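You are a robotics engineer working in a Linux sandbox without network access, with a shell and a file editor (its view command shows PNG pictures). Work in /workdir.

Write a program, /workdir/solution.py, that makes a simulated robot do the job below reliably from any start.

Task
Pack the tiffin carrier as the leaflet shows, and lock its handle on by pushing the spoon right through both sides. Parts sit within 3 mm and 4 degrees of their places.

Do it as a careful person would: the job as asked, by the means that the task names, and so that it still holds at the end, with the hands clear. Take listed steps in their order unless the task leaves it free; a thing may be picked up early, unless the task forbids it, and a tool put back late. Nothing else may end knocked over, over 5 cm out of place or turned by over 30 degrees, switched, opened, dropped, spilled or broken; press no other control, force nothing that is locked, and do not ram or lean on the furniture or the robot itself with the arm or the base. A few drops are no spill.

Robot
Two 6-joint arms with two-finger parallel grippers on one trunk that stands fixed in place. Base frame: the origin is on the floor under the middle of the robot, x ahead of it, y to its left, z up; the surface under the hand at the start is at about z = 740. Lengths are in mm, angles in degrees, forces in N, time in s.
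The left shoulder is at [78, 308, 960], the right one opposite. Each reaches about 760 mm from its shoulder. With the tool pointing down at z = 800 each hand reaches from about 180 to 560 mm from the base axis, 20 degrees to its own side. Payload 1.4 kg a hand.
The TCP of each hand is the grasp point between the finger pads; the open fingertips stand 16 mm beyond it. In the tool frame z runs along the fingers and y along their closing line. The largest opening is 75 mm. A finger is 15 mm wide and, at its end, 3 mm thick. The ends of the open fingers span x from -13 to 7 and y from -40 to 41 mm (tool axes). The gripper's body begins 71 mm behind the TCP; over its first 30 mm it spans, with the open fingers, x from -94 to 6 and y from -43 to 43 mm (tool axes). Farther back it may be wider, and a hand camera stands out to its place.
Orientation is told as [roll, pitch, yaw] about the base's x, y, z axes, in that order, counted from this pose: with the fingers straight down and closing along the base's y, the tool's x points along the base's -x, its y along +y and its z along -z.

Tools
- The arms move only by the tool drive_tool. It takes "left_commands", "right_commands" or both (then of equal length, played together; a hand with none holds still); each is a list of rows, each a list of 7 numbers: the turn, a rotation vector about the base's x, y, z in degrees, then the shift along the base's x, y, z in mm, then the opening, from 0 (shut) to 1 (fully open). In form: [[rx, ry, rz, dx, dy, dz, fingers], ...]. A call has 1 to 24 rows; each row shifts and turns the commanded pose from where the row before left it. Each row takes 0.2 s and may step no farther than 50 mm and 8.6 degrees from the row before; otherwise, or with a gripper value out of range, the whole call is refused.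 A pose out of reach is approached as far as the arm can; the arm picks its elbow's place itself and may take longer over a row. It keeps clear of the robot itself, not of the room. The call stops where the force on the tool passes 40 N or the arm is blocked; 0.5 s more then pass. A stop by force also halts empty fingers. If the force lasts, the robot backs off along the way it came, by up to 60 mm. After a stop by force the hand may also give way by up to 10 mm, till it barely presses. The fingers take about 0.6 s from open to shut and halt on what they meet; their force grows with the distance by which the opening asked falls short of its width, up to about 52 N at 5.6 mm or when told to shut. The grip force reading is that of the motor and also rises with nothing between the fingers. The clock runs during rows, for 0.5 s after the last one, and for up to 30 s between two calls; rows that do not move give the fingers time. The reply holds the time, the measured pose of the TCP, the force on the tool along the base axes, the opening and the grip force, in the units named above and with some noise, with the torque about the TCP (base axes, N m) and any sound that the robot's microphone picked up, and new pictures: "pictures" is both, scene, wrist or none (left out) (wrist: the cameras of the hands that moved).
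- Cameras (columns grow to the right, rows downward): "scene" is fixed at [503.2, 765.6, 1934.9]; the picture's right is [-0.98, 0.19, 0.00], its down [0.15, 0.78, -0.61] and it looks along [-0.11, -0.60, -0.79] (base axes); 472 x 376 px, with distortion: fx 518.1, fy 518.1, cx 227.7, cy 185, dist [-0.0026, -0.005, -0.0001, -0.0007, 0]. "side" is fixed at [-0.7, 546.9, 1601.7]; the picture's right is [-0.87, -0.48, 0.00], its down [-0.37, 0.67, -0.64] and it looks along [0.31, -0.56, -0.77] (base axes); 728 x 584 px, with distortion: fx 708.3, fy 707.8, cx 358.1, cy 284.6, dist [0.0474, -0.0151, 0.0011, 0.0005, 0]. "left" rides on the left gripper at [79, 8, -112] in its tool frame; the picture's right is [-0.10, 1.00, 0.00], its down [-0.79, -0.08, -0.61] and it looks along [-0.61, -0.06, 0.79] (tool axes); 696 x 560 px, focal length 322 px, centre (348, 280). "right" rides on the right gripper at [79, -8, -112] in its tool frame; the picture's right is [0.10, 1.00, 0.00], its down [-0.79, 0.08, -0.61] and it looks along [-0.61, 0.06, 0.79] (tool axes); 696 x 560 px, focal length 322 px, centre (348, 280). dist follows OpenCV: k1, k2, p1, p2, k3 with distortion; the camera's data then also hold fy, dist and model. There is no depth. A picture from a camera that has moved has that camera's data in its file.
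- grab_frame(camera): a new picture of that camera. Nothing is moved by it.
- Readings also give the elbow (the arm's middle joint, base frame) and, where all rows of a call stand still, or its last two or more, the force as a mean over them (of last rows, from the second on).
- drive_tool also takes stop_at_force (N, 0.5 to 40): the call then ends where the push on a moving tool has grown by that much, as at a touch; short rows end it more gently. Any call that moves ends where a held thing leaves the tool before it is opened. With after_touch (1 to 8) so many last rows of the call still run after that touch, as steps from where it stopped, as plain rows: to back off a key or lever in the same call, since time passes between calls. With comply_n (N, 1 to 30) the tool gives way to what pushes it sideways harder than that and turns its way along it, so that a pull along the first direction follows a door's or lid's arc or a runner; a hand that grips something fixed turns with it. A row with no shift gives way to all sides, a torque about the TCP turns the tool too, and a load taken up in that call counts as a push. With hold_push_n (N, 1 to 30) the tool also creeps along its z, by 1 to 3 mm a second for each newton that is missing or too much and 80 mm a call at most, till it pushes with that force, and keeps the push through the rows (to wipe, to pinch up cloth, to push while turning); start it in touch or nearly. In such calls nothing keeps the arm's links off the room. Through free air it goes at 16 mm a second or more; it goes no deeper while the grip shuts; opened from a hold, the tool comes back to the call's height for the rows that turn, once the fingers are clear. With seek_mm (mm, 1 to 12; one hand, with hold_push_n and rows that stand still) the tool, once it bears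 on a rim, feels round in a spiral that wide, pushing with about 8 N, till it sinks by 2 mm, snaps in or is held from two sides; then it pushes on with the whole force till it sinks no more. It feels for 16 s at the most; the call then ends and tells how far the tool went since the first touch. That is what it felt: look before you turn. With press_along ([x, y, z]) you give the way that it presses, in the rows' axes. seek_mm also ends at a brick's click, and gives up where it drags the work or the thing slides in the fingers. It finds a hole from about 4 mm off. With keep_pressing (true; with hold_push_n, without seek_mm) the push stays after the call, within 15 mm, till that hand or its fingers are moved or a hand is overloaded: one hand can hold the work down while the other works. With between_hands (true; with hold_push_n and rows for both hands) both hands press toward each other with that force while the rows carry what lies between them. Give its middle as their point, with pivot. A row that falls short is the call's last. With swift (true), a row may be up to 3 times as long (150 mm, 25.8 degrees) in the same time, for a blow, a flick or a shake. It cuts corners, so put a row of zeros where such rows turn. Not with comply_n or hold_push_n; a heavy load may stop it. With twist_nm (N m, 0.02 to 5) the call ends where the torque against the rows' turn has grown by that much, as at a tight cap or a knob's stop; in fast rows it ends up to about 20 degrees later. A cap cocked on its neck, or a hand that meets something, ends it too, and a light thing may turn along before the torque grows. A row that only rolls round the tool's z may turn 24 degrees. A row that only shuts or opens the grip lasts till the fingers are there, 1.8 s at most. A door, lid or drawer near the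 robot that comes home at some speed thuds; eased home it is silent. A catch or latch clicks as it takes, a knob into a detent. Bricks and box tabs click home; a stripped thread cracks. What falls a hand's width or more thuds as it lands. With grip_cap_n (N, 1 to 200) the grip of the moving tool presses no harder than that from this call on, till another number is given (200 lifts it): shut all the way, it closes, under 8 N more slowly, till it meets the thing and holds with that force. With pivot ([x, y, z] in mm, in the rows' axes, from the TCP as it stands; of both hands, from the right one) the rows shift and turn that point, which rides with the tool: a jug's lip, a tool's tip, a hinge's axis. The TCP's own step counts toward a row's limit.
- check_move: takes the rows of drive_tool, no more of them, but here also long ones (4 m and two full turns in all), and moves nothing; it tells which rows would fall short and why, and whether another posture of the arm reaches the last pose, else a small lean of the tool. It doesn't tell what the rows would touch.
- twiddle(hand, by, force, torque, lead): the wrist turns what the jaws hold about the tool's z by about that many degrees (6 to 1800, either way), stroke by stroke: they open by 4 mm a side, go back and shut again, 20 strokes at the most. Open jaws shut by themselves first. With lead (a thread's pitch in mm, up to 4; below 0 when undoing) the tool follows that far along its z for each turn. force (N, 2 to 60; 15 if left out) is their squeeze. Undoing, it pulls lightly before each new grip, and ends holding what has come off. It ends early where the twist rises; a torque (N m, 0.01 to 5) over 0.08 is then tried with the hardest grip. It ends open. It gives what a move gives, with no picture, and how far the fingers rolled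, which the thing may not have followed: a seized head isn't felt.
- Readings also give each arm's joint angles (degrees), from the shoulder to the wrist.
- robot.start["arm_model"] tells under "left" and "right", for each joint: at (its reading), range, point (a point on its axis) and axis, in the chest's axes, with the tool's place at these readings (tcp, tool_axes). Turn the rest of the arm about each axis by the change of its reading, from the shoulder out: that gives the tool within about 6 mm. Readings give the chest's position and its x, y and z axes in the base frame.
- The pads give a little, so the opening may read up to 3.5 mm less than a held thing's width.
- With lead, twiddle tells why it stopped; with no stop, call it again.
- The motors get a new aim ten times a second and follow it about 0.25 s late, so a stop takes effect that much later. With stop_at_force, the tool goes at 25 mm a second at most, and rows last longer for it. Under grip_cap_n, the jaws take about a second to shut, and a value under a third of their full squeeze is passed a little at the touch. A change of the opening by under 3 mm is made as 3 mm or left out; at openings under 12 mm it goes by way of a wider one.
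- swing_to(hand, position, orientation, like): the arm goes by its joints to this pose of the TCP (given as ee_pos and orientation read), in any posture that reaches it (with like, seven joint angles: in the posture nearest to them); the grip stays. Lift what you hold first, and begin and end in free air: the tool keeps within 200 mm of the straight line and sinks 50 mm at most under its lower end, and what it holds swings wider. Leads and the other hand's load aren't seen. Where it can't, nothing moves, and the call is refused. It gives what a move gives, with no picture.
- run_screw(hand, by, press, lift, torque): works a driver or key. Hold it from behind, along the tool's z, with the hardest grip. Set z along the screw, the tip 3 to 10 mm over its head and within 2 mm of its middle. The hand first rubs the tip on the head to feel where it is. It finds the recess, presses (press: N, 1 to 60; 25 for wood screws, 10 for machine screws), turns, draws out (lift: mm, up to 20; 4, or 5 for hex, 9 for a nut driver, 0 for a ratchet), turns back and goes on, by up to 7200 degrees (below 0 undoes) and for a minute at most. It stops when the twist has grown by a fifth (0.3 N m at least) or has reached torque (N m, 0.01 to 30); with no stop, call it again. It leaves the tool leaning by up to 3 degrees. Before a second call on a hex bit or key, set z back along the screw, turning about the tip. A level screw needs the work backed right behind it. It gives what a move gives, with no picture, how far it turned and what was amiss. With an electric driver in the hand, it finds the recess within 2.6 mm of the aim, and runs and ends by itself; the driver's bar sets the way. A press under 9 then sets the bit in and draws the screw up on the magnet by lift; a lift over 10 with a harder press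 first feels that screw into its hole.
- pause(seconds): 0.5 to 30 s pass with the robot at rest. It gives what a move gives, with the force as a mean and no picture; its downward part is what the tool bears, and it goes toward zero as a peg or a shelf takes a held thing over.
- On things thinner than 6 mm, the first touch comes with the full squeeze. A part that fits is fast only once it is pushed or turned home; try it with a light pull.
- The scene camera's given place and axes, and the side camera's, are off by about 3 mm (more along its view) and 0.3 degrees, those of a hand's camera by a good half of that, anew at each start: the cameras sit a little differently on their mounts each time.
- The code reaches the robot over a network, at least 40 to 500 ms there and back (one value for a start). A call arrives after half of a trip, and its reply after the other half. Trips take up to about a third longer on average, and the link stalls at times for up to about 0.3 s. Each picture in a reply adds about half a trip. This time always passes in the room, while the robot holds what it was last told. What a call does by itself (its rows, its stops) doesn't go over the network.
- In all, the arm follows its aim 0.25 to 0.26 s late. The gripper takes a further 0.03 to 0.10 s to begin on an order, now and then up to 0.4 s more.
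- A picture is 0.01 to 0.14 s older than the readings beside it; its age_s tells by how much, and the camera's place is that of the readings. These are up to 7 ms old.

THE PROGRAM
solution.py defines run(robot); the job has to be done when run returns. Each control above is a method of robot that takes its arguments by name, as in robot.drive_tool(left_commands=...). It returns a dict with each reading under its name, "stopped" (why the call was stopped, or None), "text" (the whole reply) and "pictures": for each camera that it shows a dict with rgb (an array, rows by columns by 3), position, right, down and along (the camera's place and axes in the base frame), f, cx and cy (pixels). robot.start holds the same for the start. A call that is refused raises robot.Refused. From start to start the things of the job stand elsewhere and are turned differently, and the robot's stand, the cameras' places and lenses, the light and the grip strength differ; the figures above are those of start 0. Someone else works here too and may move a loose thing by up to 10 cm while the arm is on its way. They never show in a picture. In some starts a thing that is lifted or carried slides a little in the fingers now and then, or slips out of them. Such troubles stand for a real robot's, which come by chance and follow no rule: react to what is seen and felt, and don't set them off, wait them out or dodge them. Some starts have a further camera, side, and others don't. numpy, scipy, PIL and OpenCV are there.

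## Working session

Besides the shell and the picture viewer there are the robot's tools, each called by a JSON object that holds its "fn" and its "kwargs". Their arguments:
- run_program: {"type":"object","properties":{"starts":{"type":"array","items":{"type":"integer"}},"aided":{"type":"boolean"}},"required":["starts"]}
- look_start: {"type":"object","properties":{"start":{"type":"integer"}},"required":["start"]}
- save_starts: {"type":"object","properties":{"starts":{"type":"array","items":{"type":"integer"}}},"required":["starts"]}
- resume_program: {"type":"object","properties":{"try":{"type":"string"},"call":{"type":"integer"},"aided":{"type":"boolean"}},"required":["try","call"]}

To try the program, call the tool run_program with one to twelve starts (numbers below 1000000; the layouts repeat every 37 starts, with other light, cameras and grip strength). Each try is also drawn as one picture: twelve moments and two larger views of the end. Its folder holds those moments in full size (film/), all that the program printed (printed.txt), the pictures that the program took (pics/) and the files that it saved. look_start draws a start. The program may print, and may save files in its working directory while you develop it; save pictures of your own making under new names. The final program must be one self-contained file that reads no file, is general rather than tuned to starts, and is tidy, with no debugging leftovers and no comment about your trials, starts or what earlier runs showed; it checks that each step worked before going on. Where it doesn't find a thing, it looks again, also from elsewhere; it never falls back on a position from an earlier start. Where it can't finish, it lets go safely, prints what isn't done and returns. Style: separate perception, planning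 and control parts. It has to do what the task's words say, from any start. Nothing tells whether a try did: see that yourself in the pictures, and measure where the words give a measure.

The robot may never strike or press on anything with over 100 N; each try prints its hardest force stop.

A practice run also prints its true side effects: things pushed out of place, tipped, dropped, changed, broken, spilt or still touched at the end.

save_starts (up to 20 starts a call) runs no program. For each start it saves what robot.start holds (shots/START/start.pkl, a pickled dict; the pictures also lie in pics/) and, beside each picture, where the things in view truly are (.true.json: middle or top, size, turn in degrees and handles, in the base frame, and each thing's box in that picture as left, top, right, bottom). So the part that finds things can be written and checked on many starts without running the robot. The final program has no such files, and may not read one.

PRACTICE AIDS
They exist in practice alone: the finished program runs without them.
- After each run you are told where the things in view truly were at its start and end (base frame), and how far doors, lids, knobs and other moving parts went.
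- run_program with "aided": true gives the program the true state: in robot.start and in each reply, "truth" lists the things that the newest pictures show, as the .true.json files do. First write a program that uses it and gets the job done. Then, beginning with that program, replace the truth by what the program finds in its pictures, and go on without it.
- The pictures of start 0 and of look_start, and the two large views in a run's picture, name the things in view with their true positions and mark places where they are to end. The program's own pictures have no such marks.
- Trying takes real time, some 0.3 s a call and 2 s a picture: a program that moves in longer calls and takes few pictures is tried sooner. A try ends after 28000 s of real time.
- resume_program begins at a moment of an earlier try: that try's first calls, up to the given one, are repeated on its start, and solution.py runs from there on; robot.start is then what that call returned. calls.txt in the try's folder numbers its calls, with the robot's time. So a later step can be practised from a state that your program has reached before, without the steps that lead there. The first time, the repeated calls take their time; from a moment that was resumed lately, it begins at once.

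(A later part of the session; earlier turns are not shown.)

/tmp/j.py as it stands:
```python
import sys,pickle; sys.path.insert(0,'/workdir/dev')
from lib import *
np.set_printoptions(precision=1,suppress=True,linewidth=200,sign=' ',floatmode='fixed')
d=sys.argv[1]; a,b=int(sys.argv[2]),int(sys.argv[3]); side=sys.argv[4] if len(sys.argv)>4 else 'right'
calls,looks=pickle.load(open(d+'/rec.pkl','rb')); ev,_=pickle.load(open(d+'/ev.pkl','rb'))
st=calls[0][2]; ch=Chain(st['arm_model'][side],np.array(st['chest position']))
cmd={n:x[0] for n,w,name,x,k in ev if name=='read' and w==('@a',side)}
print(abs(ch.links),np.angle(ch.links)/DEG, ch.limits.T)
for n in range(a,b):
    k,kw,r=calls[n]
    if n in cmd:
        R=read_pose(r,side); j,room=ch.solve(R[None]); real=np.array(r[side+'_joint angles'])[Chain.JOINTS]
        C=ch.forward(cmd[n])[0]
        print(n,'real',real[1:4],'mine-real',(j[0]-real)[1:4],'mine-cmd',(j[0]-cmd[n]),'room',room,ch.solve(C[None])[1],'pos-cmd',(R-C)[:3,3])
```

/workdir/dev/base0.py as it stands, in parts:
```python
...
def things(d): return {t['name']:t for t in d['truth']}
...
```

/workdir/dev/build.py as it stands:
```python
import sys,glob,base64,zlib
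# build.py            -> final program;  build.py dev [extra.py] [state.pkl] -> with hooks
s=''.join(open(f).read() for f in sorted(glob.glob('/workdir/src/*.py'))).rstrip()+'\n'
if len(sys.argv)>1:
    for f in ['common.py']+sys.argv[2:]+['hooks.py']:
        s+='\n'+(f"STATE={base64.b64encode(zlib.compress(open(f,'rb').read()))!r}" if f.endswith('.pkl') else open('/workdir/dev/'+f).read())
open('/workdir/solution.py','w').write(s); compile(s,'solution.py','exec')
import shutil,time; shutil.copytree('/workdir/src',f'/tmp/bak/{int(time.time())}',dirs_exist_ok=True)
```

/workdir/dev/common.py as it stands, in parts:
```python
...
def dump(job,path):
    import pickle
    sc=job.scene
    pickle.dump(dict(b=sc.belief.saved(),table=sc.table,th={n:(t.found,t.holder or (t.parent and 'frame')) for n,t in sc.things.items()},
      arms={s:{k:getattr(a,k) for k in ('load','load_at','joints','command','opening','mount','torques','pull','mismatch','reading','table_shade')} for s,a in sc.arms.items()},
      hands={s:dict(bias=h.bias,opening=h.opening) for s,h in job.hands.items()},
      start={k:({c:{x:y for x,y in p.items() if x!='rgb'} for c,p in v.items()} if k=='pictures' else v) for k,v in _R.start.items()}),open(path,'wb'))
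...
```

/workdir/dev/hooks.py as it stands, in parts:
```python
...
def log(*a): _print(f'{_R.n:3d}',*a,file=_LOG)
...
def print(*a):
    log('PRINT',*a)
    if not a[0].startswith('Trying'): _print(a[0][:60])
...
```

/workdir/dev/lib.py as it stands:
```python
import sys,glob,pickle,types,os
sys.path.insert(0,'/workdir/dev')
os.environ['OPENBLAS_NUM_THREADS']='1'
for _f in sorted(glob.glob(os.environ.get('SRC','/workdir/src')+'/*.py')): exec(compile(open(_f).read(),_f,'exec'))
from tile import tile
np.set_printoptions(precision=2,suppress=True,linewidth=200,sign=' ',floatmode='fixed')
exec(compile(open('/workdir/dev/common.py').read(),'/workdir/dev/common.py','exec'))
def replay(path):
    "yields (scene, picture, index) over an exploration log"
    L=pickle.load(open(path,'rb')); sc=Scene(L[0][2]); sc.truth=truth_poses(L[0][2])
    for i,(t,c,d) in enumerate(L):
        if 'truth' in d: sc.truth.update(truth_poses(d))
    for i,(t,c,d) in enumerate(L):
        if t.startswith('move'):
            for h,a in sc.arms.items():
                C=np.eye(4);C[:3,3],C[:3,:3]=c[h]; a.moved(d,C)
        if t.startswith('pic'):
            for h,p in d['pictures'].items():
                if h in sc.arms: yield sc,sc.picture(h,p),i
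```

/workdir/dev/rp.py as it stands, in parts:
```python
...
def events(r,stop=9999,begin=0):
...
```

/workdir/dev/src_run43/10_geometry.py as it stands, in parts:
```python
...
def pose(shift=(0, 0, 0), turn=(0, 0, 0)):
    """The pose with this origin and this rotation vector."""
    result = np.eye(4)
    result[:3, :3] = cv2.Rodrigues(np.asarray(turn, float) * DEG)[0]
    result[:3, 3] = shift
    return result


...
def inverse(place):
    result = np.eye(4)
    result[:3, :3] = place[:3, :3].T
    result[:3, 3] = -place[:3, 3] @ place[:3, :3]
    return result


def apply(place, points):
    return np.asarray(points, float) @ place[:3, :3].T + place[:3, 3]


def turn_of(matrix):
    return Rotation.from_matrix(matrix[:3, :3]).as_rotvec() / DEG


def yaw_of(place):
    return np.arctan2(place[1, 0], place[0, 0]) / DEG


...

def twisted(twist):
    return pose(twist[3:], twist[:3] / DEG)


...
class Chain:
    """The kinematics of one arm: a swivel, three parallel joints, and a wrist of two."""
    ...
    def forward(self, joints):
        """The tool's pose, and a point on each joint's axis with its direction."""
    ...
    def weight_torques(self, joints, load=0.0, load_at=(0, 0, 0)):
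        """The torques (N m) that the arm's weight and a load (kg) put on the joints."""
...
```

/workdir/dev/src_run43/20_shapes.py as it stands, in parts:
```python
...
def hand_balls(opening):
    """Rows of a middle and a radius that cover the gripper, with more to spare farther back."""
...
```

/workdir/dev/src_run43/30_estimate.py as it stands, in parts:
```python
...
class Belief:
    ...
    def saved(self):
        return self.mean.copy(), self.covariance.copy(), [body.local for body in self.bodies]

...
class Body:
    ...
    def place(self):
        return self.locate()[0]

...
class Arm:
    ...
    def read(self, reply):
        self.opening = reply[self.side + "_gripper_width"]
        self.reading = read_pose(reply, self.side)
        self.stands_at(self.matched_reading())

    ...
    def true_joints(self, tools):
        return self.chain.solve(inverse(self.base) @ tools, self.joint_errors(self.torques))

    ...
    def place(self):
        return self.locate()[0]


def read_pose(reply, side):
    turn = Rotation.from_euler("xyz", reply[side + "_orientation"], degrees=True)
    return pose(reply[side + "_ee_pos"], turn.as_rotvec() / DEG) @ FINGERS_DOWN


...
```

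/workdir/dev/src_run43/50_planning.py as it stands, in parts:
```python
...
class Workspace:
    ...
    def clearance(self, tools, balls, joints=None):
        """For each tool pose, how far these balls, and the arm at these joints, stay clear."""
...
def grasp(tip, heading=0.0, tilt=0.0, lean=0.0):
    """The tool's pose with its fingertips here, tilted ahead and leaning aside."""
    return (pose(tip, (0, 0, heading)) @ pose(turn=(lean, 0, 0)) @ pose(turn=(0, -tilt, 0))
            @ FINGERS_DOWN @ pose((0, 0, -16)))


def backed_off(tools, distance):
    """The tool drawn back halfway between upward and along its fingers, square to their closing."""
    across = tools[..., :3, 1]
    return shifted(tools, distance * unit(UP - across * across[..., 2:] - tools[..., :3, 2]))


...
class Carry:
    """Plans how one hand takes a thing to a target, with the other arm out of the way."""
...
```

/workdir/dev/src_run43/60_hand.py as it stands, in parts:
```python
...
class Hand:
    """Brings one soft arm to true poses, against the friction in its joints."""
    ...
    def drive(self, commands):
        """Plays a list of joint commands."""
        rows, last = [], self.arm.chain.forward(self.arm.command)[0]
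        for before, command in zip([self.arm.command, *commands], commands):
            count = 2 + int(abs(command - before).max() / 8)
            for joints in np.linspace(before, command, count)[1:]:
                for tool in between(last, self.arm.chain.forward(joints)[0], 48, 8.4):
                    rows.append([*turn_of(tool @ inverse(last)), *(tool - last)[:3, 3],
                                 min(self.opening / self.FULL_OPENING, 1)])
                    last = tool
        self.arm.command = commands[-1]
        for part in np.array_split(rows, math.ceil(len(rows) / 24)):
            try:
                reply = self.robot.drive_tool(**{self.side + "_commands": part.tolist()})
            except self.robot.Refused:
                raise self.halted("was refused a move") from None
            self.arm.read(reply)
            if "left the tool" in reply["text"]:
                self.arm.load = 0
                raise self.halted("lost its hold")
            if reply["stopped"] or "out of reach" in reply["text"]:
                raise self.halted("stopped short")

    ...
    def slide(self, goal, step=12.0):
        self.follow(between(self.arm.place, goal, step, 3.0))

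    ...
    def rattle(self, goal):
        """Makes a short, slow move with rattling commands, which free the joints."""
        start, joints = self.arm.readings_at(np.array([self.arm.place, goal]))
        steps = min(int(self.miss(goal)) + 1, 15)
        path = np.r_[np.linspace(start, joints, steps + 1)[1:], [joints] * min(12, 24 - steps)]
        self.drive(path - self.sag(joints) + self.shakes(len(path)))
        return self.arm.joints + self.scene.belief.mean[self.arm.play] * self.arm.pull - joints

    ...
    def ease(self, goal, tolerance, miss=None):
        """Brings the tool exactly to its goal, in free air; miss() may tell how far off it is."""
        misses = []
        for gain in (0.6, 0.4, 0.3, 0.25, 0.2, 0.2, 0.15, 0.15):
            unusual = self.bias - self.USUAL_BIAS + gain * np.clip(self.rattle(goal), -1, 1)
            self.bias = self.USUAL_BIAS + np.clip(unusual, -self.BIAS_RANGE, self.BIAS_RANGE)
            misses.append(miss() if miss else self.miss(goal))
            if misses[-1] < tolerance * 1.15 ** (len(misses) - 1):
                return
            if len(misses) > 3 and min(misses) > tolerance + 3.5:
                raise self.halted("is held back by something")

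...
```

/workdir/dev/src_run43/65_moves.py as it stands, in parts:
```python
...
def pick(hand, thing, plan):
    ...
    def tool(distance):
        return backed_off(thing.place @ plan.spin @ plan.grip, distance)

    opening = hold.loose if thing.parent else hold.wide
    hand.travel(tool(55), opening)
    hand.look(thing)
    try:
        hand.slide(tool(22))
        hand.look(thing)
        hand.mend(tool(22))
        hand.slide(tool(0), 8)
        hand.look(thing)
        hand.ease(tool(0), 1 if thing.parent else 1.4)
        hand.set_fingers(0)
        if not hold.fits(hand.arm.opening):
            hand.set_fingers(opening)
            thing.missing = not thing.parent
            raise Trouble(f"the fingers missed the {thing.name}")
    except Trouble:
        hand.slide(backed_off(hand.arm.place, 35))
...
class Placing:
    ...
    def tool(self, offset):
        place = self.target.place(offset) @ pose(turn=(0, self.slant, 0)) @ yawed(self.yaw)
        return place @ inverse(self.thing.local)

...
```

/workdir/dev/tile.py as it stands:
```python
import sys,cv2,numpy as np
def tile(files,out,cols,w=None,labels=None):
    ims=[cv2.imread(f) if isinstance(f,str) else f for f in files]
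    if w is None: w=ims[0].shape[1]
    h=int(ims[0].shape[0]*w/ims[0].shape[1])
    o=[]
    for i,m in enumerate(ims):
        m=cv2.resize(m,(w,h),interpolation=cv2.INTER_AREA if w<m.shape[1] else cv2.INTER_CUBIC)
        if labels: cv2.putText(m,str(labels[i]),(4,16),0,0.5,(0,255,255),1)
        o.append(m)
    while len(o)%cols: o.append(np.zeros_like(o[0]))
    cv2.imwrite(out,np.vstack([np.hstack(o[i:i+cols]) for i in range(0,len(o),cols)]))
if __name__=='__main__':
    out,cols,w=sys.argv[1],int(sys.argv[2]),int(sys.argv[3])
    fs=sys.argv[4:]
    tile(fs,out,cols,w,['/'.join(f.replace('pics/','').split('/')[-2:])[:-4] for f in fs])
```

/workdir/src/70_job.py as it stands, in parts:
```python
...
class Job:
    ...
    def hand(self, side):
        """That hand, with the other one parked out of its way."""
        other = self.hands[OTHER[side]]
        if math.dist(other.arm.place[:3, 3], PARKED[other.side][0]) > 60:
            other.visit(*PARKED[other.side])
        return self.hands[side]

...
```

```bash
cd /workdir && cat dev/cupbias2.py; python3 dev/cupbias2.py | tail -40
```

```text
import glob,re,numpy as np,collections,pickle
np.set_printoptions(precision=2,suppress=True)
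R=collections.defaultdict(list); V=lambda s:np.array(s.split(),float)
for r in sorted(glob.glob('/workdir/runs/0*_start*/log.txt')):
    if int(r.split('/')[-2][:3])<21 or not glob.glob(r.replace('log.txt','rec.pkl')): continue
    looks={l['n']:l for l in pickle.load(open(r.replace('log.txt','rec.pkl'),'rb'))[1]}; last={}
    for l in open(r):
        m=re.search(r'(pickle|curd c) est \[(.*?)\] tilt [\d.]+( true \[(.*?)\])?',l)
        if 'fingers' in l and ' 50 ->' in l and 'cur' in last: last['held']=last['cur']
        if not m: continue
        last['cur']=V(m[2])
        if 'SITS' in l and 'held' in last:
            k=looks[int(l.split()[0])]; n='pickle cup' if m[1]=='pickle' else 'curd cup'
            d=k['cam'][:3,3]-k['things'][n][:3,3]-[0,0,25]; el=np.degrees(np.arcsin(d[2]/np.linalg.norm(d)))
            R[m[1],int(el//15*15),'sit-held'].append((V(m[2])-last['held'])[:2])
            if m[4]: R[m[1],int(el//15*15),'est-true'].append((V(m[2])-V(m[4]))[:2]); R[m[1],0,'held-true'].append((last['held']-V(m[4]))[:2])
for k in sorted(R): v=np.array(R[k]); print(k,len(v),np.median(v,0),1.48*np.median(abs(v-np.median(v,0)),0))
('curd c', 0, 'held-true') 51 [-0.3  0.2] [0.89 0.59]
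('curd c', 15, 'est-true') 16 [-1.3   0.95] [0.44 0.52]
('curd c', 15, 'sit-held') 74 [-0.7  0.5] [0.74 0.3 ]
('curd c', 30, 'est-true') 26 [-0.8   0.65] [0.3  0.52]
('curd c', 30, 'sit-held') 74 [-0.35  0.4 ] [0.81 0.44]
('curd c', 75, 'est-true') 9 [-0.1 -0.4] [0.59 0.44]
('curd c', 75, 'sit-held') 9 [ 0.2 -0.1] [0.59 0.15]
('pickle', 0, 'held-true') 58 [-0.6  -0.05] [0.59 0.52]
('pickle', 15, 'est-true') 1 [1.5 0.7] [0. 0.]
('pickle', 15, 'sit-held') 16 [1.  0.5] [0.74 0.3 ]
('pickle', 30, 'est-true') 25 [-0.2  0.4] [0.59 0.59]
('pickle', 30, 'sit-held') 84 [0.3 0.5] [0.44 0.3 ]
('pickle', 45, 'est-true') 2 [-0.65  0.95] [0.52 0.07]
('pickle', 45, 'sit-held') 4 [0.15 0.55] [0.22 0.37]
('pickle', 60, 'est-true') 4 [0.6 0.2] [0.37 0.59]
('pickle', 60, 'sit-held') 6 [1.35 0.15] [1.33 0.22]
('pickle', 75, 'est-true') 26 [-0.1 -0.2] [0.37 0.44]
('pickle', 75, 'sit-held') 41 [0.6 0. ] [0.59 0.3 ]
```

```bash
cd /workdir && dev/lg 32:158 476 492 | grep -v look | cut -c1-140; echo; dev/lg 30:136 368 382 | grep -v look| cut -c1-140; echo; dev/lg 30:130 318 334 | grep -v look| cut -c1-140; python3 /tmp/j.py runs/032_start158 478 490; cat dev/x5.py dev/x4.py dev/x3.py | head -60
```

```text
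477 fingers r 75 -> 74.7 0.1
478 travel r [390 -41 1000] err [-0.5 0.3 -1.2] [-0.4 0.2 -0] F [-2.6 -3 -2.5]
479 handle est [-0.1 0.6 179.6] tilt 0.5
479 SITS True [0.2 0.2 0.2] handle est [0.2 0.2 179.7] tilt 0
479 DONE handle t 938.4
479 PLAN spoon right 30 direct yaw 0 tilt 25 way [150 0 0] cpu 0.2
480 travel l [269 330 1001] err [-1.9 -0 -2.4] [0.2 0.4 0] F [-3.4 -1.2 -2.4]
481 fingers r 49 -> 48.7 0
482 travel r [551 -256 820] err [-2.3 1 -1] [-0.3 0 -0.3] F [-6.2 0.9 -0.1]
483 spoon est [51.5 208.3 16.2] tilt 0
484 slide r [556 -249 788] err [-0.3 3.1 -0.5] [-0.1 0 0.2] F [-2 -0.2 -0.5]
485 spoon est [51.6 208.4 16.2] tilt 0
486 slide r [559 -245 766] err [-7.3 1.5 -4.7] [-0.2 1.4 0.2] F [-3 -1.2 1]
487 spoon est [51.5 208.4 16.1] tilt 0
488 rattle [25 3 45 -16 5 -15] [-2.3 2 -2.1]
489 rattle [4 23 -6 -1 13 30] [-0.6 0.1 -1.7]
490 rattle [-17 -15 -16 35 -31 -30] [0.3 -0.4 2]
491 rattle [0 -12 18 -14 14 16] [-0.2 -0.2 0.2]
491 ease r [559 -245 766] err [-0.2 -0.2 0.2] [-0.1 -0 -0.2] F [-8.1 -0.3 1]
492 fingers r 0 -> 29.3 55.3

368 travel r [548 -266 820] err [-1.4 2.2 0.1] [-0.2 -0.1 -0.2] F [-4.9 0.8 0.3]
369 spoon est [72.7 150.9 16.2] tilt 0
370 slide r [551 -259 788] err [-2.5 2.2 -1.4] [-0.1 0.4 -0.2] F [-3.8 -0.9 0.2]
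371 spoon est [73 150.8 16.2] tilt 0
372 rattle [36 -35 140 -78 31 19] [-4.2 1.9 -3.2]
373 rattle [24 -36 30 0 11 35] [-1.1 1.6 1.6]
374 rattle [0 -10 78 -39 13 -11] [-2.5 -0.5 -2.5]
375 rattle [8 8 51 2 -9 -25] [-3.2 0.8 -2.8]
376 rattle [27 13 17 -8 15 9] [-1.2 1.8 -1.8]
376 ease r [551 -259 788] err [-1.2 1.8 -1.8] [-0.1 0.2 0.2] F [-2.6 -0.5 0.7]
377 slide r [554 -254 766] err [-5.4 -0.2 -4.5] [0.1 1.2 0.3] F [-3.4 0.1 0.8]
378 spoon est [73 150.9 16.2] tilt 0
379 rattle [4 -11 43 -15 -5 11] [-1.7 0.3 -0.9]
380 rattle [1 15 -17 7 10 -9] [0.3 -0.3 -0.6]
380 ease r [554 -254 766] err [0.3 -0.3 -0.6] [-0.1 0 0.1] F [-2.5 -1.1 0]
381 fingers r 0 -> 29.4 56.5
382 slide r [554 -254 792] err [2.3 -1.9 1.7] [0 -0.1 -0.2] F [-0.2 0.3 -1.4]

318 fingers r 35 -> 34.7 0
319 slide r [401 -71 978] err [1.3 1 -1.6] [0 -0.2 -0.2] F [0.3 0.8 -2]
321 fingers r 75 -> 74.8 0.1
322 travel r [410 -73 962] err [-0.5 0.9 -1] [-0.1 0.2 -0.2] F [-0.3 -0.8 1.3]
323 lid est [-0.2 -0.7 164.4] tilt 0.5
323 SITS True [-0.5 -0.4 0.2] lid est [-0.4 -0.8 164.2] tilt 0
323 DONE lid t 608.3
323 PLAN handle left 70 via [465 90] yaw 0 tilt 56 way [0 0 40] cpu 5.6
324 travel r [259 -300 1001] err [0.7 1.2 1] [0.1 -0.5 -0.2] F [-0.2 0.8 -1.4]
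325 fingers l 33 -> 32.8 0
326 travel l [632 269 849] err [-0.1 0.6 0.3] [0 0.3 -0.1] F [-3.6 -1.2 -0.4]
327 handle est [-380.3 17.4 -0.1] tilt 0
328 slide l [640 255 820] err [-0.9 1.4 1.1] [-0 0 0.1] F [-1.2 0.2 1.7]
329 handle est [-380.3 17 -0.2] tilt 0
330 slide l [645 246 801] err [6 3.6 7.1] [0.1 -1.3 0.3] F [0.3 1.3 0.6]
331 handle est [-381.5 21.5 -0.2] tilt 0
332 rattle [-15 15 -33 13 -9 -22] [0.9 1.5 0.3]
333 rattle [31 -15 16 9 29 21] [-0.8 -2.6 -0]
334 rattle [-6 10 52 -38 -12 -16] [-1.4 0.3 -3.2]
[  45.5  264.0  252.2   74.0] [  26.1    0.0   76.2  180.0] [[-148.0  -88.0    2.0  -88.0    2.0 -118.0]
 [ 173.0  118.0  175.0   88.0  178.0  118.0]]
478 real [  8.7  95.6  40.2] mine-real [-0.0 -0.0  0.0] mine-cmd [ 0.0 -0.4  0.5 -0.4 -0.1 -0.2] room [ 41.4] [ 40.9] pos-cmd [-0.6 -0.2  0.2]
481 real [  8.7  95.5  40.2] mine-real [ 0.1 -0.1  0.1] mine-cmd [ 0.0 -0.3  0.4 -0.4 -0.1 -0.2] room [ 41.2] [ 40.9] pos-cmd [-0.4  0.2  0.5]
482 real [ 46.3  76.4  46.5] mine-real [ 0.0  0.0 -0.0] mine-cmd [ 0.5 -1.3  1.7 -1.5  0.9  1.0] room [ 24.4] [ 23.1] pos-cmd [-1.3  1.6  2.8]
484 real [ 50.6  76.2  42.2] mine-real [ 0.0 -0.1  0.0] mine-cmd [ 0.1 -0.8  0.7  0.3  0.6 -0.2] room [ 24.2] [ 23.6] pos-cmd [-3.0 -0.8  2.8]
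486 real [ 53.6  76.7  40.1] mine-real [-0.0 -0.0 -0.0] mine-cmd [ 0.0 -0.7  0.1  1.1  0.3 -0.3] room [ 24.6] [ 24.5] pos-cmd [-2.6 -0.8  4.4]
488 real [ 53.4  76.4  39.4] mine-real [-0.0  0.1 -0.1] mine-cmd [ 0.3  0.1  0.5 -0.3  0.1 -0.1] room [ 24.4] [ 24.0] pos-cmd [-2.5  2.0 -3.2]
489 real [ 53.6  75.9  39.5] mine-real [-0.0  0.1 -0.1] mine-cmd [ 0.2  0.3  0.3 -0.2  0.2  0.3] room [ 24.1] [ 23.8] pos-cmd [-2.1  1.3 -3.9]
def run(robot):
    job=resumed(robot)
    if globals().get('SWING'):
      for h in job.hands.values():
        a=h.arm; G=a.place; h.rattle(G); h.rattle(G)
        c=a.command; h.play([c+[1,1,1,1,1,1]]); a.command=c; h.rattle(G)
        T=a.chain.forward(a.joints)[0]; j=a.joints.copy()
        try:
            d=robot.swing_to(hand=h.side,position=T[:3,3].tolist(),orientation=Rotation.from_matrix((T@FINGERS_DOWN)[:3,:3]).as_euler('xyz',degrees=True).tolist(),like=np.insert(j,2,0).tolist())
            a.command=j; a.read(d); log('SWING',a.joints-j,d['time'],d['text'][:150].replace('\n',' '),a.opening)
        except robot.Refused as e: log('REFUSED',e)
        h.rattle(G); h.rattle(G)
    try:
        for n in job.targets:
            if job.things[n].parent is not job.frame: job.pack(job.things[n])
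    except Trouble as e: print(str(e))
    job.clear_away()
def run(robot):
    job=Job(robot); h=job.hands['right']; a=h.arm; out={}
    h.slide(grasp((400,-150,1000),20,25),30); q=a.joints.copy(); F=h.friction(q); S=np.array([1,1,-1,1,1,1]); rnd=np.random.default_rng(1)
    def go(k,cs): h.drive(list(cs)); out.setdefault(k,[]).append(np.r_[a.command-q,a.joints-q])
    def rat(amp,rep=1): return np.outer(np.r_[np.repeat(amp*np.resize([1,-1],len(amp)),rep),0],S*F)
    for i in range(6): go('same',q+h.RATTLE*F)
    for v in [*np.arange(.15,1.3,.15),*np.arange(.45,-1.3,-.15),*np.arange(-.45,1.0,.15)]: go('stair',[q+v*S])
    for i in range(2): go('creep',[a.command]*20)
    for k,R in dict(std=h.RATTLE*F,long=rat(np.linspace(2.2,.6,20)),slow=rat(np.linspace(1.5,.6,10),2),big=rat(np.linspace(3,1,10))).items():
        for i in range(6): go(k,q+rnd.normal(0,.4,6)+R)
    out['F']=F; pickle.dump(out,open('x4.pkl','wb'))
def run(robot):
    job=Job(robot); job.survey(); sc=job.scene; T=job.things; sp=T['spoon']
    hand=job.hand('right')
    # spoon grips
    for skew,tilt,lean in [(0,20,0),(-25,30,0),(-45,35,0),(0,20,25),(0,20,-25),(-25,30,-15),(-25,30,15)]:
        g=grasp((69,0,7),180+skew,tilt,lean)@pose((3,0,8))
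        W=Workspace(sc,'right',[sp]); w=55
        c=W.cost(np.array([sp.place@g,backed_off(sp.place@g,55)]),w).sum(); log('GRIP',skew,tilt,lean,c)
        if c>200: continue
        HOLDS['spoon'].width=31+abs(skew)/8; HOLDS['spoon'].wide=w; HOLDS['spoon'].loose=50
        try:
            home=sp.place; job.pick(sp,Plan(0,'right',np.eye(4),g))
            log('INHAND',six(g@sp.local),tr('spoon'),'est',apply(sp.place,(0,0,4)),tilt_of(sp.place))
            hand.slide(shifted(home,UP*60)@inverse(sp.local)); job.look(hand,sp); hand.ease(shifted(home,UP*60)@inverse(sp.local)); job.look(hand,sp)
            log('LEVEL',six(g@sp.local),tr('spoon'),'est',apply(sp.place,(0,0,4)),tilt_of(sp.place))
            hand.slide(shifted(home,UP*10)@inverse(sp.local)); job.look(hand,sp); hand.ease(shifted(home,UP*8)@inverse(sp.local)); hand.rattle(home@inverse(sp.local))
            job.release(hand,sp,None); job.look(hand,sp)
        except Trouble as e: print(e); break
    # leaflet
    P=T['leaflet'].place
    for u in (-115,75):
        X=apply(P,(u,-96+134*.15,4.5+260*.15)); best=None
        for side in job.hands:
            W=Workspace(sc,side,list(sc.arms.values()))
            for d in (150,180,210,240):
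              for az in (-25,0,25):
                for el in (25,35,45):
                  for dh in (-28,28):
                    eye=X+d*np.array([-np.cos(el*DEG)*np.cos(az*DEG),-np.cos(el*DEG)*np.sin(az*DEG),np.sin(el*DEG)])
                    G=grasp((0,0,0),az+dh,90-el-30); G[:3,3]=eye-G[:3,:3]@[79,0,-112]
                    c=W.cost(G[None],0)[0]+d/5+abs(az)/10+el/5
                    if best is None or c<best[0]: best=c,side,G
```

```bash
cd /workdir && python3 - <<'EOF'
import re
def sub(f,a,b):
    s=open(f).read(); assert s.count(a)==1,(f,a); open(f,'w').write(s.replace(a,b))
sub('src/10_geometry.py','''def twisted(twist):''','''def limited(vector, limits):
    """The vector shrunk, in its own direction, till no entry passes its limit."""
    return vector / max(np.max(abs(vector) / limits), 1)


def twisted(twist):''')
sub('src/60_hand.py','''gain * np.clip(self.rattle(goal), -1, 1)
            self.bias = self.USUAL_BIAS + np.clip(unusual, -self.BIAS_RANGE, self.BIAS_RANGE)''','''gain * limited(self.rattle(goal), 1)
            self.bias = self.USUAL_BIAS + limited(unusual, self.BIAS_RANGE)''')
sub('src/65_moves.py','''        hand.slide(tool(0), 8)
''','''        hand.rattle(tool(0))
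''')
EOF
cat > /tmp/g.py <<'EOF'
import sys; sys.path.insert(0,'/workdir/dev')
from rp import *
for n,name,a,res,sc,raw in events('44:213',435,374): pass
sp=sc.things['spoon']; P=sp.place
print(P, 'bowl',apply(P,(69,0,0)),'tip',apply(P,(-91,0,5)),'rest',sc.things['rest'].place[:3,3],yaw_of(sc.things['rest'].place),'leaf',sc.things['leaflet'].place[:3,3],yaw_of(sc.things['leaflet'].place),sc.table)
pickle.dump((sc.belief.saved(),),open('/tmp/g.pkl','wb'))
W=Carry(sc,'right',sp).space
rows=[]
for skew in (-65,-50,-35,-20,0,20,35,50,65):
  for tilt in (0,8,16,24,32,40):
    for lean in (-21,-16,-11,-6,0,6,11,16,21):
      for depth in (2,6,10):
        g=P@grasp((69,0,7-abs(lean)/8),180+skew,tilt,lean)@pose((3,0,depth))
        T=np.array([g,backed_off(g,55)]); j,room=W.arm.true_joints(T); gap=W.clearance(T,hand_balls(49),j)
        rows.append((skew,tilt,lean,depth,room.min(),gap.min()))
R=np.array(rows); R=R[R[:,4]>3]; print(R[np.argsort(-R[:,5])][:25])
EOF
cd dev && python3 /tmp/g.py
```

```text
[[   0.20    0.98   -0.02  646.56]
 [  -0.96    0.19   -0.21 -147.66]
 [  -0.20    0.06    0.98  756.10]
 [   0.00    0.00    0.00    1.00]] bowl [ 660.20 -213.86  742.22] tip [628.48 -61.39 779.29] rest [ 636.26 -106.78  739.85] 88.79453190437559 leaf [783.01 -36.17 739.75] -92.39081999572065 [[ 270.00 -468.00]
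 [ 895.00  282.00]]
[[-65.00  24.00 -11.00   2.00   5.01   1.12]
 [-65.00  32.00  -6.00   2.00  11.00   0.27]
 [-65.00  32.00 -11.00   2.00  14.55   0.27]
 [-65.00  40.00  -6.00   2.00  19.89  -0.44]
 [-65.00  40.00 -11.00   2.00  23.18  -0.44]
 [-50.00  24.00 -11.00   2.00   4.88  -0.58]
 [-50.00  32.00 -11.00   2.00  12.38  -0.98]
 [-50.00  40.00  -6.00   2.00  14.23  -1.21]
 [-50.00  32.00  -6.00   2.00   7.21  -1.38]
 [-50.00  40.00 -11.00   2.00  19.06  -1.65]
 [-65.00  32.00   0.00   2.00   6.49  -1.65]
 [-65.00  24.00 -16.00   2.00   8.45  -1.74]
 [-50.00  40.00   0.00   2.00   8.14  -2.21]
 [-65.00  24.00 -11.00   6.00   4.44  -2.27]
 [-65.00  40.00   0.00   2.00  15.71  -2.35]
 [-65.00  32.00 -16.00   2.00  17.87  -2.58]
 [-65.00  32.00  -6.00   6.00  10.36  -2.79]
 [-65.00  32.00 -11.00   6.00  13.83  -2.80]
 [-35.00  40.00  -6.00   2.00   5.28  -2.97]
 [-50.00  24.00 -16.00   2.00   9.96  -2.99]
 [-65.00  40.00  -6.00   6.00  19.11  -3.12]
 [-65.00  40.00 -11.00   6.00  22.32  -3.12]
 [-65.00  40.00 -16.00   2.00  26.26  -3.29]
 [-35.00  16.00 -16.00   2.00   3.65  -3.44]
 [-50.00  24.00 -11.00   6.00   4.37  -3.48]]
```

```bash
cd /workdir && python3 dev/build.py dev x5.py runs/044_start213/state374.pkl
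```

```text
(no output)
```

{"fn": "resume_program", "kwargs": {"try": "044_start213", "call": 374, "aided": true}}

```text
start 213: the program ran to its end; ended at 1094 s after 86 calls; force stops 0; side effects: none; picture: runs/045_start213/film.png
truly, at the start (base frame, mm): tiffin frame middle [518.0, -86.0, 846.0], turned -97.0 degrees; rice tin middle [366.0, 195.0, 762.0], turned -4.0 degrees; spinach tin middle [345.0, -252.0, 762.0], turned -124.0 degrees; bean tin middle [547.0, 89.0, 762.0], turned 26.0 degrees; empty tin middle [520.0, -256.0, 762.0], turned -87.0 degrees; curd cup middle [387.0, -400.0, 753.0], turned 131.0 degrees; pickle cup middle [511.0, -376.0, 753.0], turned -16.0 degrees; tiffin lid middle [355.0, -75.0, 753.0], turned -127.0 degrees; tiffin handle middle [522.0, 230.0, 774.0], turned 149.0 degrees; locking spoon middle [623.0, -124.0, 760.0], turned -92.0 degrees; spoon rest middle [623.0, -112.0, 750.0], turned -92.0 degrees
truly, at the end (base frame, mm): tiffin frame middle [426.0, -128.0, 846.0], turned -133.0 degrees; rice tin middle [426.0, -128.0, 770.0], turned -47.0 degrees; spinach tin middle [426.0, -127.0, 809.0], turned -145.0 degrees; bean tin middle [426.0, -127.0, 848.0], turned -11.0 degrees; empty tin middle [427.0, -128.0, 887.0], turned -32.0 degrees; curd cup middle [443.0, -111.0, 885.0], turned -111.0 degrees; pickle cup middle [410.0, -146.0, 885.0], turned 33.0 degrees; tiffin lid middle [426.0, -128.0, 917.0], turned -129.0 degrees; tiffin handle middle [427.0, -128.0, 954.0], turned -133.0 degrees; locking spoon middle [415.0, -141.0, 931.0], turned -133.0 degrees
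```

```bash
cd /workdir; dev/lg 45:213 0 40 | grep -v look | cut -c1-140
```

```text
 0 PLAN spoon right 49 direct yaw 0 tilt 34 way [150 0 0] cpu 0.5
 1 travel l [269 330 1001] err [0.4 1.1 0.7] [0.2 -0.1 0.1] F [-1.3 -2.2 -1.9]
 2 fingers r 49 -> 49.1 0
 3 travel r [620 -208 816] err [0.9 2.8 2.5] [-0.3 0.4 -0.2] F [-5.6 0.5 -0.2]
 4 spoon est [-136.6 143 19.8] tilt 0 true [-137.3 141.3 20] tilt 0 z [16 24] yaw 41.4/41 fr [426 -128] -133
 5 slide r [628 -200 785] err [2.5 3.3 2] [-0.1 0.4 -0.1] F [-6.3 -1.1 1.3]
 6 spoon est [-136.6 142.9 19.9] tilt 0 true [-137.3 141.3 20] tilt 0 z [16 24] yaw 41.5/41 fr [426 -128] -133
 7 rattle [34 73 -200 115 42 29] [2.3 2.7 2.3]
 8 spoon est [-136.5 142.9 19.9] tilt 0 true [-137.3 141.3 20] tilt 0 z [16 24] yaw 41.5/41 fr [426 -128] -133
 9 rattle [32 84 -275 203 68 50] [2 1.7 4]
 10 rattle [39 69 -143 79 57 34] [0.9 2.5 -0.2]
 11 rattle [19 109 -283 195 4 7] [2.1 2.1 2.5]
 12 rattle [19 136 -333 221 -14 -11] [2.5 2.6 2.4]
 13 rattle [35 154 -403 238 16 19] [4.2 3.7 4.1]
 14 rattle [30 101 -184 130 21 30] [-0.1 2.5 -1.5]
 15 rattle [7 117 -285 137 11 17] [4.4 0.9 2.5]
 16 rattle [32 121 -215 132 26 45] [0.4 2.7 -1.9]
 16 ease r [633 -195 765] err [0.4 2.7 -1.9] [-0.2 0.6 -0.2] F [-5.4 -0.4 -0.8]
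 17 fingers r 0 -> 29.3 60.2
 18 slide r [634 -192 789] err [2 1.7 3] [-0.1 0 0.1] F [-3.3 -1.2 -1.8]
 19 spoon est [-138.8 143.1 49.3] tilt 0.8 true [-138 142.1 49] tilt 1 z [44 55] yaw 40.6/40 fr [426 -128] -133
 19 PLAN spoon right 21 direct yaw 0 tilt 32 way [150 0 0] cpu 0
 21 travel r [276 -301 934] err [3.6 4.1 -0.2] [0 0.2 -0] F [-0.3 -1.2 2.1]
 22 spoon est [161.1 0.3 190.6] tilt 0.1 true [160 1.5 190] tilt 1 z [185 194] yaw -0.2/-1 fr [426 -128] -133
 23 rattle [87 49 1 -45 32 52] [1.2 2.7 -1.2]
 24 rattle [29 38 10 -39 28 61] [0.6 0.6 -1.4]
 24 ease r [276 -301 934] err [0.6 0.6 -1.4] [0.1 0.2 -0.4] F [0.5 1.1 -2.2]
 25 travel l [340 -16 1024] err [1.8 0.2 2.5] [0 -0.1 0.5] F [-2 1.2 -0.2]
 26 spoon est [164.8 1.4 188.5] tilt 0.6 true [164.2 1.3 188] tilt 1 z [184 193] yaw 0/-1 fr [426 -128] -133
 27 spoon est [164.7 0.5 188.3] tilt 0.4 true [164.2 1.3 188] tilt 1 z [184 193] yaw -0.2/-1 fr [426 -128] -133
 28 rattle [19 -5 2 -12 5 1] [0.4 0.6 0.3]
 28 ease r [282 -295 937] err [0.4 0.6 0.3] [-0 -0.2 0.1] F [0.6 0.3 0.1]
 29 spoon est [156.2 -0.3 194.1] tilt 0.1 true [155.7 0.2 194] tilt 1 z [190 199] yaw 0.2/0 fr [426 -128] -133
 30 spoon est [156.1 -0.9 194] tilt 0.2 true [155.7 0.2 194] tilt 1 z [190 199] yaw -0/0 fr [426 -128] -133
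 31 rattle [5 11 -27 23 7 2] [0.2 0 0.9]
 32 rattle [16 5 -32 39 19 21] [-0.3 0.2 1.1]
 33 rattle [-11 19 -26 28 0 8] [-0.1 -0.4 0.4]
 34 rattle [2 30 -43 24 0 -6] [0.9 0.1 1.1]
 35 spoon est [139.5 0.7 195.8] tilt 0.2 true [139.4 1.5 196] tilt 1 z [191 201] yaw 0.2/-1 fr [426 -128] -133
 36 spoon est [139.9 0.1 195.7] tilt 0.3 true [139.4 1.5 196] tilt 1 z [191 201] yaw -0.4/-1 fr [426 -128] -133
 37 rattle [15 28 -18 -2 12 22] [0.6 0.5 0.1]
 38 spoon est [155.6 -1 193.5] tilt 0.4 true [155 1 194] tilt 1 z [189 199] yaw -0.5/-1 fr [426 -128] -133
 39 spoon est [155.6 -1.7 193.6] tilt 0.4 true [155 1 194] tilt 1 z [189 199] yaw -0.8/-1 fr [426 -128] -133
 40 rattle [-6 40 -40 22 -5 -17] [0.8 -0.1 0.7]
 40 ease r [284 -297 939] err [0.8 -0.1 0.7] [-0 0.2 0.1] F [-0.4 0.4 0.1]
```

```bash
cd /workdir && cat > dev/drift.py <<'EOF'
import sys,pickle,re; sys.path.insert(0,'/workdir/dev')
from lib import *
np.set_printoptions(precision=1,suppress=True,linewidth=200,sign=' ',floatmode='fixed')
for d in sys.argv[1:]:
    side='right'
    calls,looks=pickle.load(open(d+'/rec.pkl','rb')); ev,_=pickle.load(open(d+'/ev.pkl','rb'))
    st=calls[0][2]; ch=Chain(st['arm_model'][side],np.array(st['chest position']))
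    cmd={n:x for n,w,name,x,k in ev if name=='read' and w==('@a',side)}
    rat=[int(l.split()[0]) for l in open(d+'/log.txt') if ' rattle ' in l]
    rows=[]
    for n in rat:
        if n in cmd:
            c,load,at=cmd[n]; R=read_pose(calls[n][2],side)
            C=ch.forward(c+Hand.COMPLIANCE*(ch.weight_torques(c,load,at)-ch.weight_torques(c)))[0]
            rows.append([n,*(R-C)[:3,3],*turn_of(R@inverse(C))])
    A=np.array(rows)
    print(d[-3:],' | '.join(f'{int(p[0,0])}:{np.median(p[:,1:4],0)}' for p in np.array_split(A,6)))
EOF
python3 dev/drift.py runs/044_start2* runs/042_start19[0-6]
```

```text
209 23:[ 0.9  0.1 -0.8] | 124:[ 0.6  0.2  0.0] | 213:[ 0.8 -0.4  1.6] | 311:[ 0.2 -0.6  2.4] | 371:[ 2.1  0.2  4.9] | 428:[ 3.2 -0.8  3.8]
210 33:[ 0.5 -0.6 -0.6] | 105:[ 0.9 -0.4  0.4] | 149:[ 1.5 -0.5 -0.7] | 214:[ 1.1 -0.9 -1.0] | 274:[ 0.4 -1.2 -1.4] | 473:[ 0.2 -0.4 -0.7]
211 23:[-1.0 -0.9 -1.2] | 92:[-0.8 -1.3 -1.3] | 171:[-0.3 -0.4 -0.6] | 234:[ 0.0 -0.5 -2.0] | 304:[-0.7 -0.5 -3.5] | 330:[-0.5 -0.4 -3.9]
212 23:[ 1.1  0.8 -1.3] | 91:[ 0.0  0.4 -0.8] | 165:[-0.2 -0.2 -0.8] | 261:[-1.1  0.6 -0.9] | 351:[-1.8  0.1 -1.4] | 379:[-2.1 -0.5 -2.5]
213 23:[-0.6 -0.8 -1.2] | 111:[-0.7 -0.6 -1.7] | 161:[-0.1  0.5 -0.4] | 229:[ 0.7  1.1  0.8] | 294:[ 0.9  1.6  1.3] | 383:[ 0.9  1.5  0.2]
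214 21:[-0.1  0.6  0.2] | 129:[ 0.2  0.5  0.4] | 221:[-0.7  0.1  0.2] | 291:[-1.3  0.7  0.7] | 368:[-1.8 -0.1 -0.3] | 411:[-3.1  1.3  0.1]
215 23:[-0.3 -1.1 -2.4] | 77:[-0.4 -0.1 -2.0] | 135:[-0.9 -0.2 -1.9] | 182:[ 0.1 -0.5 -1.9] | 238:[ 1.3 -0.0 -2.1] | 340:[ 1.6 -0.3 -2.7]
216 23:[ 1.0  0.6 -1.0] | 122:[ 4.0  0.5 -1.4] | 197:[ 2.5  1.4 -1.8] | 288:[ 2.7  2.3 -2.2] | 427:[ 1.8  2.9 -3.4] | 485:[ 1.3  1.8 -2.8]
217 23:[-1.9 -0.3 -2.5] | 155:[-3.8 -2.3 -2.4] | 217:[-3.4 -1.9 -2.7] | 261:[-2.9 -1.9 -3.1] | 336:[-2.8 -1.6 -2.7] | 443:[-1.1  0.6 -0.6]
218 23:[-1.2 -0.2 -1.7] | 96:[-2.1  0.1 -1.7] | 234:[-0.5  0.2 -1.9] | 288:[-1.7  0.9 -2.6] | 343:[-1.8  0.9 -2.1] | 395:[-1.2  0.5 -1.8]
219 46:[-0.9  0.4 -0.7] | 162:[-1.4  0.6 -1.2] | 233:[-1.2  0.4 -2.2] | 284:[ 0.0  1.9 -2.8] | 373:[-1.3  1.9 -3.9] | 403:[-1.4  1.6 -3.6]
220 88:[-0.1 -1.1 -2.1] | 171:[-0.5 -1.0 -1.4] | 229:[-0.8 -0.8 -1.6] | 320:[-1.5 -1.1 -2.8] | 358:[-2.0 -1.4 -3.7] | 392:[-1.4 -2.7 -4.3]
190 108:[ 0.4  1.3 -1.8] | 202:[-0.1  0.6 -1.0] | 255:[ 0.3  0.1 -1.8] | 342:[ 1.3  1.4 -0.2] | 386:[ 0.2  0.6 -1.0] | 411:[-0.3 -0.3 -1.1]
191 81:[-1.1  0.8 -1.3] | 188:[-1.1  0.5 -0.9] | 240:[-2.2 -0.9 -3.7] | 305:[-0.4  0.3 -0.1] | 355:[ 0.1 -0.3 -0.8] | 380:[ 0.3 -0.5 -1.0]
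192 23:[ 0.0 -0.4 -1.0] | 93:[-0.7 -0.8 -0.5] | 163:[-1.1 -0.4  0.1] | 251:[-1.6 -0.2  1.2] | 362:[-1.6 -0.6  0.3] | 394:[-2.1 -0.1  0.6]
193 23:[-1.1 -1.3 -1.5] | 175:[-0.7 -0.4 -2.4] | 296:[ 0.6  0.3  0.3] | 361:[ 0.2 -0.0 -0.7] | 445:[-0.2  0.9 -0.0] | 518:[-1.9  1.2 -0.5]
194 36:[-0.6  0.3 -1.3] | 75:[-0.5  1.5 -0.5] | 154:[-0.6  2.5 -0.0] | 272:[-2.2  2.0  0.3] | 365:[-1.4  1.9  1.7] | 387:[-1.3  1.6  1.1]
195 114:[ 1.1 -0.1 -1.5] | 198:[ 1.8  1.0 -1.1] | 243:[ 1.8  0.9 -0.7] | 298:[ 1.6  0.8 -1.9] | 379:[ 0.5 -0.0 -1.1] | 440:[ 0.1 -0.3 -2.2]
196 23:[-0.4  0.2 -0.4] | 103:[-0.9  1.5  0.3] | 215:[-1.3  1.5  0.3] | 286:[-1.7  0.9  0.6] | 334:[-1.7  0.1  0.5] | 390:[-2.2 -0.2  1.0]
```

```bash
cd /workdir && cat > dev/drift2.py <<'EOF'
import sys,pickle,re; sys.path.insert(0,'/workdir/dev')
from lib import *
np.set_printoptions(precision=2,suppress=True,linewidth=200,sign=' ',floatmode='fixed')
X={1:[],2:[]};Y=[]
for d in sys.argv[1:]:
    side='right'
    calls,looks=pickle.load(open(d+'/rec.pkl','rb')); ev,_=pickle.load(open(d+'/ev.pkl','rb'))
    if any(c[0]=='swing_to' for c in calls): continue
    st=calls[0][2]; ch=Chain(st['arm_model'][side],np.array(st['chest position']))
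    cmd={n:x for n,w,name,x,k in ev if name=='read' and w==('@a',side)}
    rat=[int(l.split()[0]) for l in open(d+'/log.txt') if ' rattle ' in l]
    acc={k:np.cumsum([(lambda r:(r.round(k)-r).sum(0)[:6])(np.array(c[1].get(side+'_commands',[[0]*7]),float)) for c in calls],0) for k in X}
    y=[];x={k:[] for k in X}
    for n in rat:
        if n in cmd:
            c,load,at=cmd[n]; R=read_pose(calls[n][2],side)
            C=ch.forward(c+Hand.COMPLIANCE*(ch.weight_torques(c,load,at)-ch.weight_torques(c)))[0]
            y.append([*turn_of(R@inverse(C)),*(R-C)[:3,3]])
            for k in X: x[k].append(acc[k][n])
    f=lambda a:(lambda m:m-m.mean(0))(np.array([np.median(p,0) for p in np.array_split(np.array(a),6)]))
    Y+=list(f(y))
    for k in X: X[k]+=list(f(x[k]))
    print(d[-3:],sum(len(c[1].get(side+'_commands',[])) for c in calls),'seen',f(y)[-1]-f(y)[0],'round .1',f(x[1])[-1]-f(x[1])[0])
Y=np.array(Y); print('sd',Y.std(0))
for k in X: x=np.array(X[k]); print(k,x.std(0),[round(np.corrcoef(x[:,i],Y[:,i])[0,1],2) for i in range(6)])
EOF
python3 dev/drift2.py runs/044_start2* runs/042_start19[0-6]; sed -n 1,5p runs/044_start213/calls.txt
```

```text
209 3558 seen [ 0.07  0.13  0.33  2.33 -0.87  4.61] round .1 [ 0.31 -0.36 -2.15  3.27 -0.63  4.21]
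211 2163 seen [-0.10 -0.06 -0.13  0.50  0.52 -2.71] round .1 [-2.36 -1.85  3.75  0.54  0.33 -2.62]
213 2960 seen [-0.05  0.31  0.03  1.48  2.30  1.33] round .1 [-3.15 -3.72 -2.22  1.51  2.39  1.63]
214 2977 seen [ 0.01  0.23 -0.05 -3.01  0.71 -0.10] round .1 [-0.96 -1.01  1.71 -2.43  0.86  0.19]
215 2204 seen [ 0.20  0.22 -0.26  1.88  0.77 -0.30] round .1 [ 1.17  0.43  1.44  1.59 -0.16 -0.88]
218 2485 seen [-0.08 -0.11  0.08 -0.03  0.66 -0.14] round .1 [-0.14 -1.92  1.57 -0.46  0.10 -0.65]
219 2284 seen [ 0.09  0.04 -0.17 -0.43  1.17 -2.90] round .1 [-0.71 -2.20  1.64  0.08  1.16 -2.50]
220 1883 seen [-0.03 -0.24  0.04 -1.33 -1.56 -2.15] round .1 [ 0.91 -2.07 -1.07 -1.61 -2.24 -2.77]
190 1787 seen [-0.11 -0.04 -0.36 -0.66 -1.57  0.77] round .1 [ 0.51  0.50 -0.69 -0.31 -0.53 -0.04]
192 2126 seen [-0.09  0.06  0.04 -2.16  0.27  1.59] round .1 [ 1.18  2.02 -0.35 -1.80 -0.29  1.36]
194 1780 seen [ 0.00  0.15 -0.05 -0.73  1.35  2.39] round .1 [ 0.26 -2.32 -3.91 -1.07  1.66  2.13]
195 2243 seen [-0.03 -0.07 -0.03 -1.06 -0.15 -0.69] round .1 [ 1.67 -0.14 -0.16 -0.67 -0.72 -1.08]
196 2936 seen [ 0.10 -0.16  0.03 -1.74 -0.36  1.35] round .1 [-1.54 -0.62  1.11 -1.73 -0.90  1.16]
sd [ 0.08  0.10  0.09  0.71  0.56  0.94]
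1 [ 0.59  0.79  0.91  0.65  0.50  0.81] [np.float64(0.03), np.float64(0.09), np.float64(-0.38), np.float64(0.91), np.float64(0.85), np.float64(0.91)]
2 [ 0.05  0.05  0.08  0.05  0.05  0.06] [np.float64(0.29), np.float64(0.28), np.float64(0.76), np.float64(-0.22), np.float64(-0.03), np.float64(-0.08)]
1 2.8 s drive_tool
2 4.7 s drive_tool
3 5.1 s grab_frame
4 10.4 s drive_tool
5 10.8 s grab_frame
```

```bash
cd /workdir && python3 - <<'EOF'
def sub(f,a,b):
    s=open(f).read(); assert s.count(a)==1,(f,a); open(f,'w').write(s.replace(a,b))
sub('src/60_hand.py','''                    rows.append([*turn_of(tool @ inverse(last)), *(tool - last)[:3, 3],
''','''                    # Shifts count in tenths of a mm; rounding the places keeps their sum exact.
                    shift = tool[:3, 3].round(1) - last[:3, 3].round(1)
                    rows.append([*turn_of(tool @ inverse(last)), *shift,
''')
EOF
python3 dev/build.py dev
```

```text
(no output)
```

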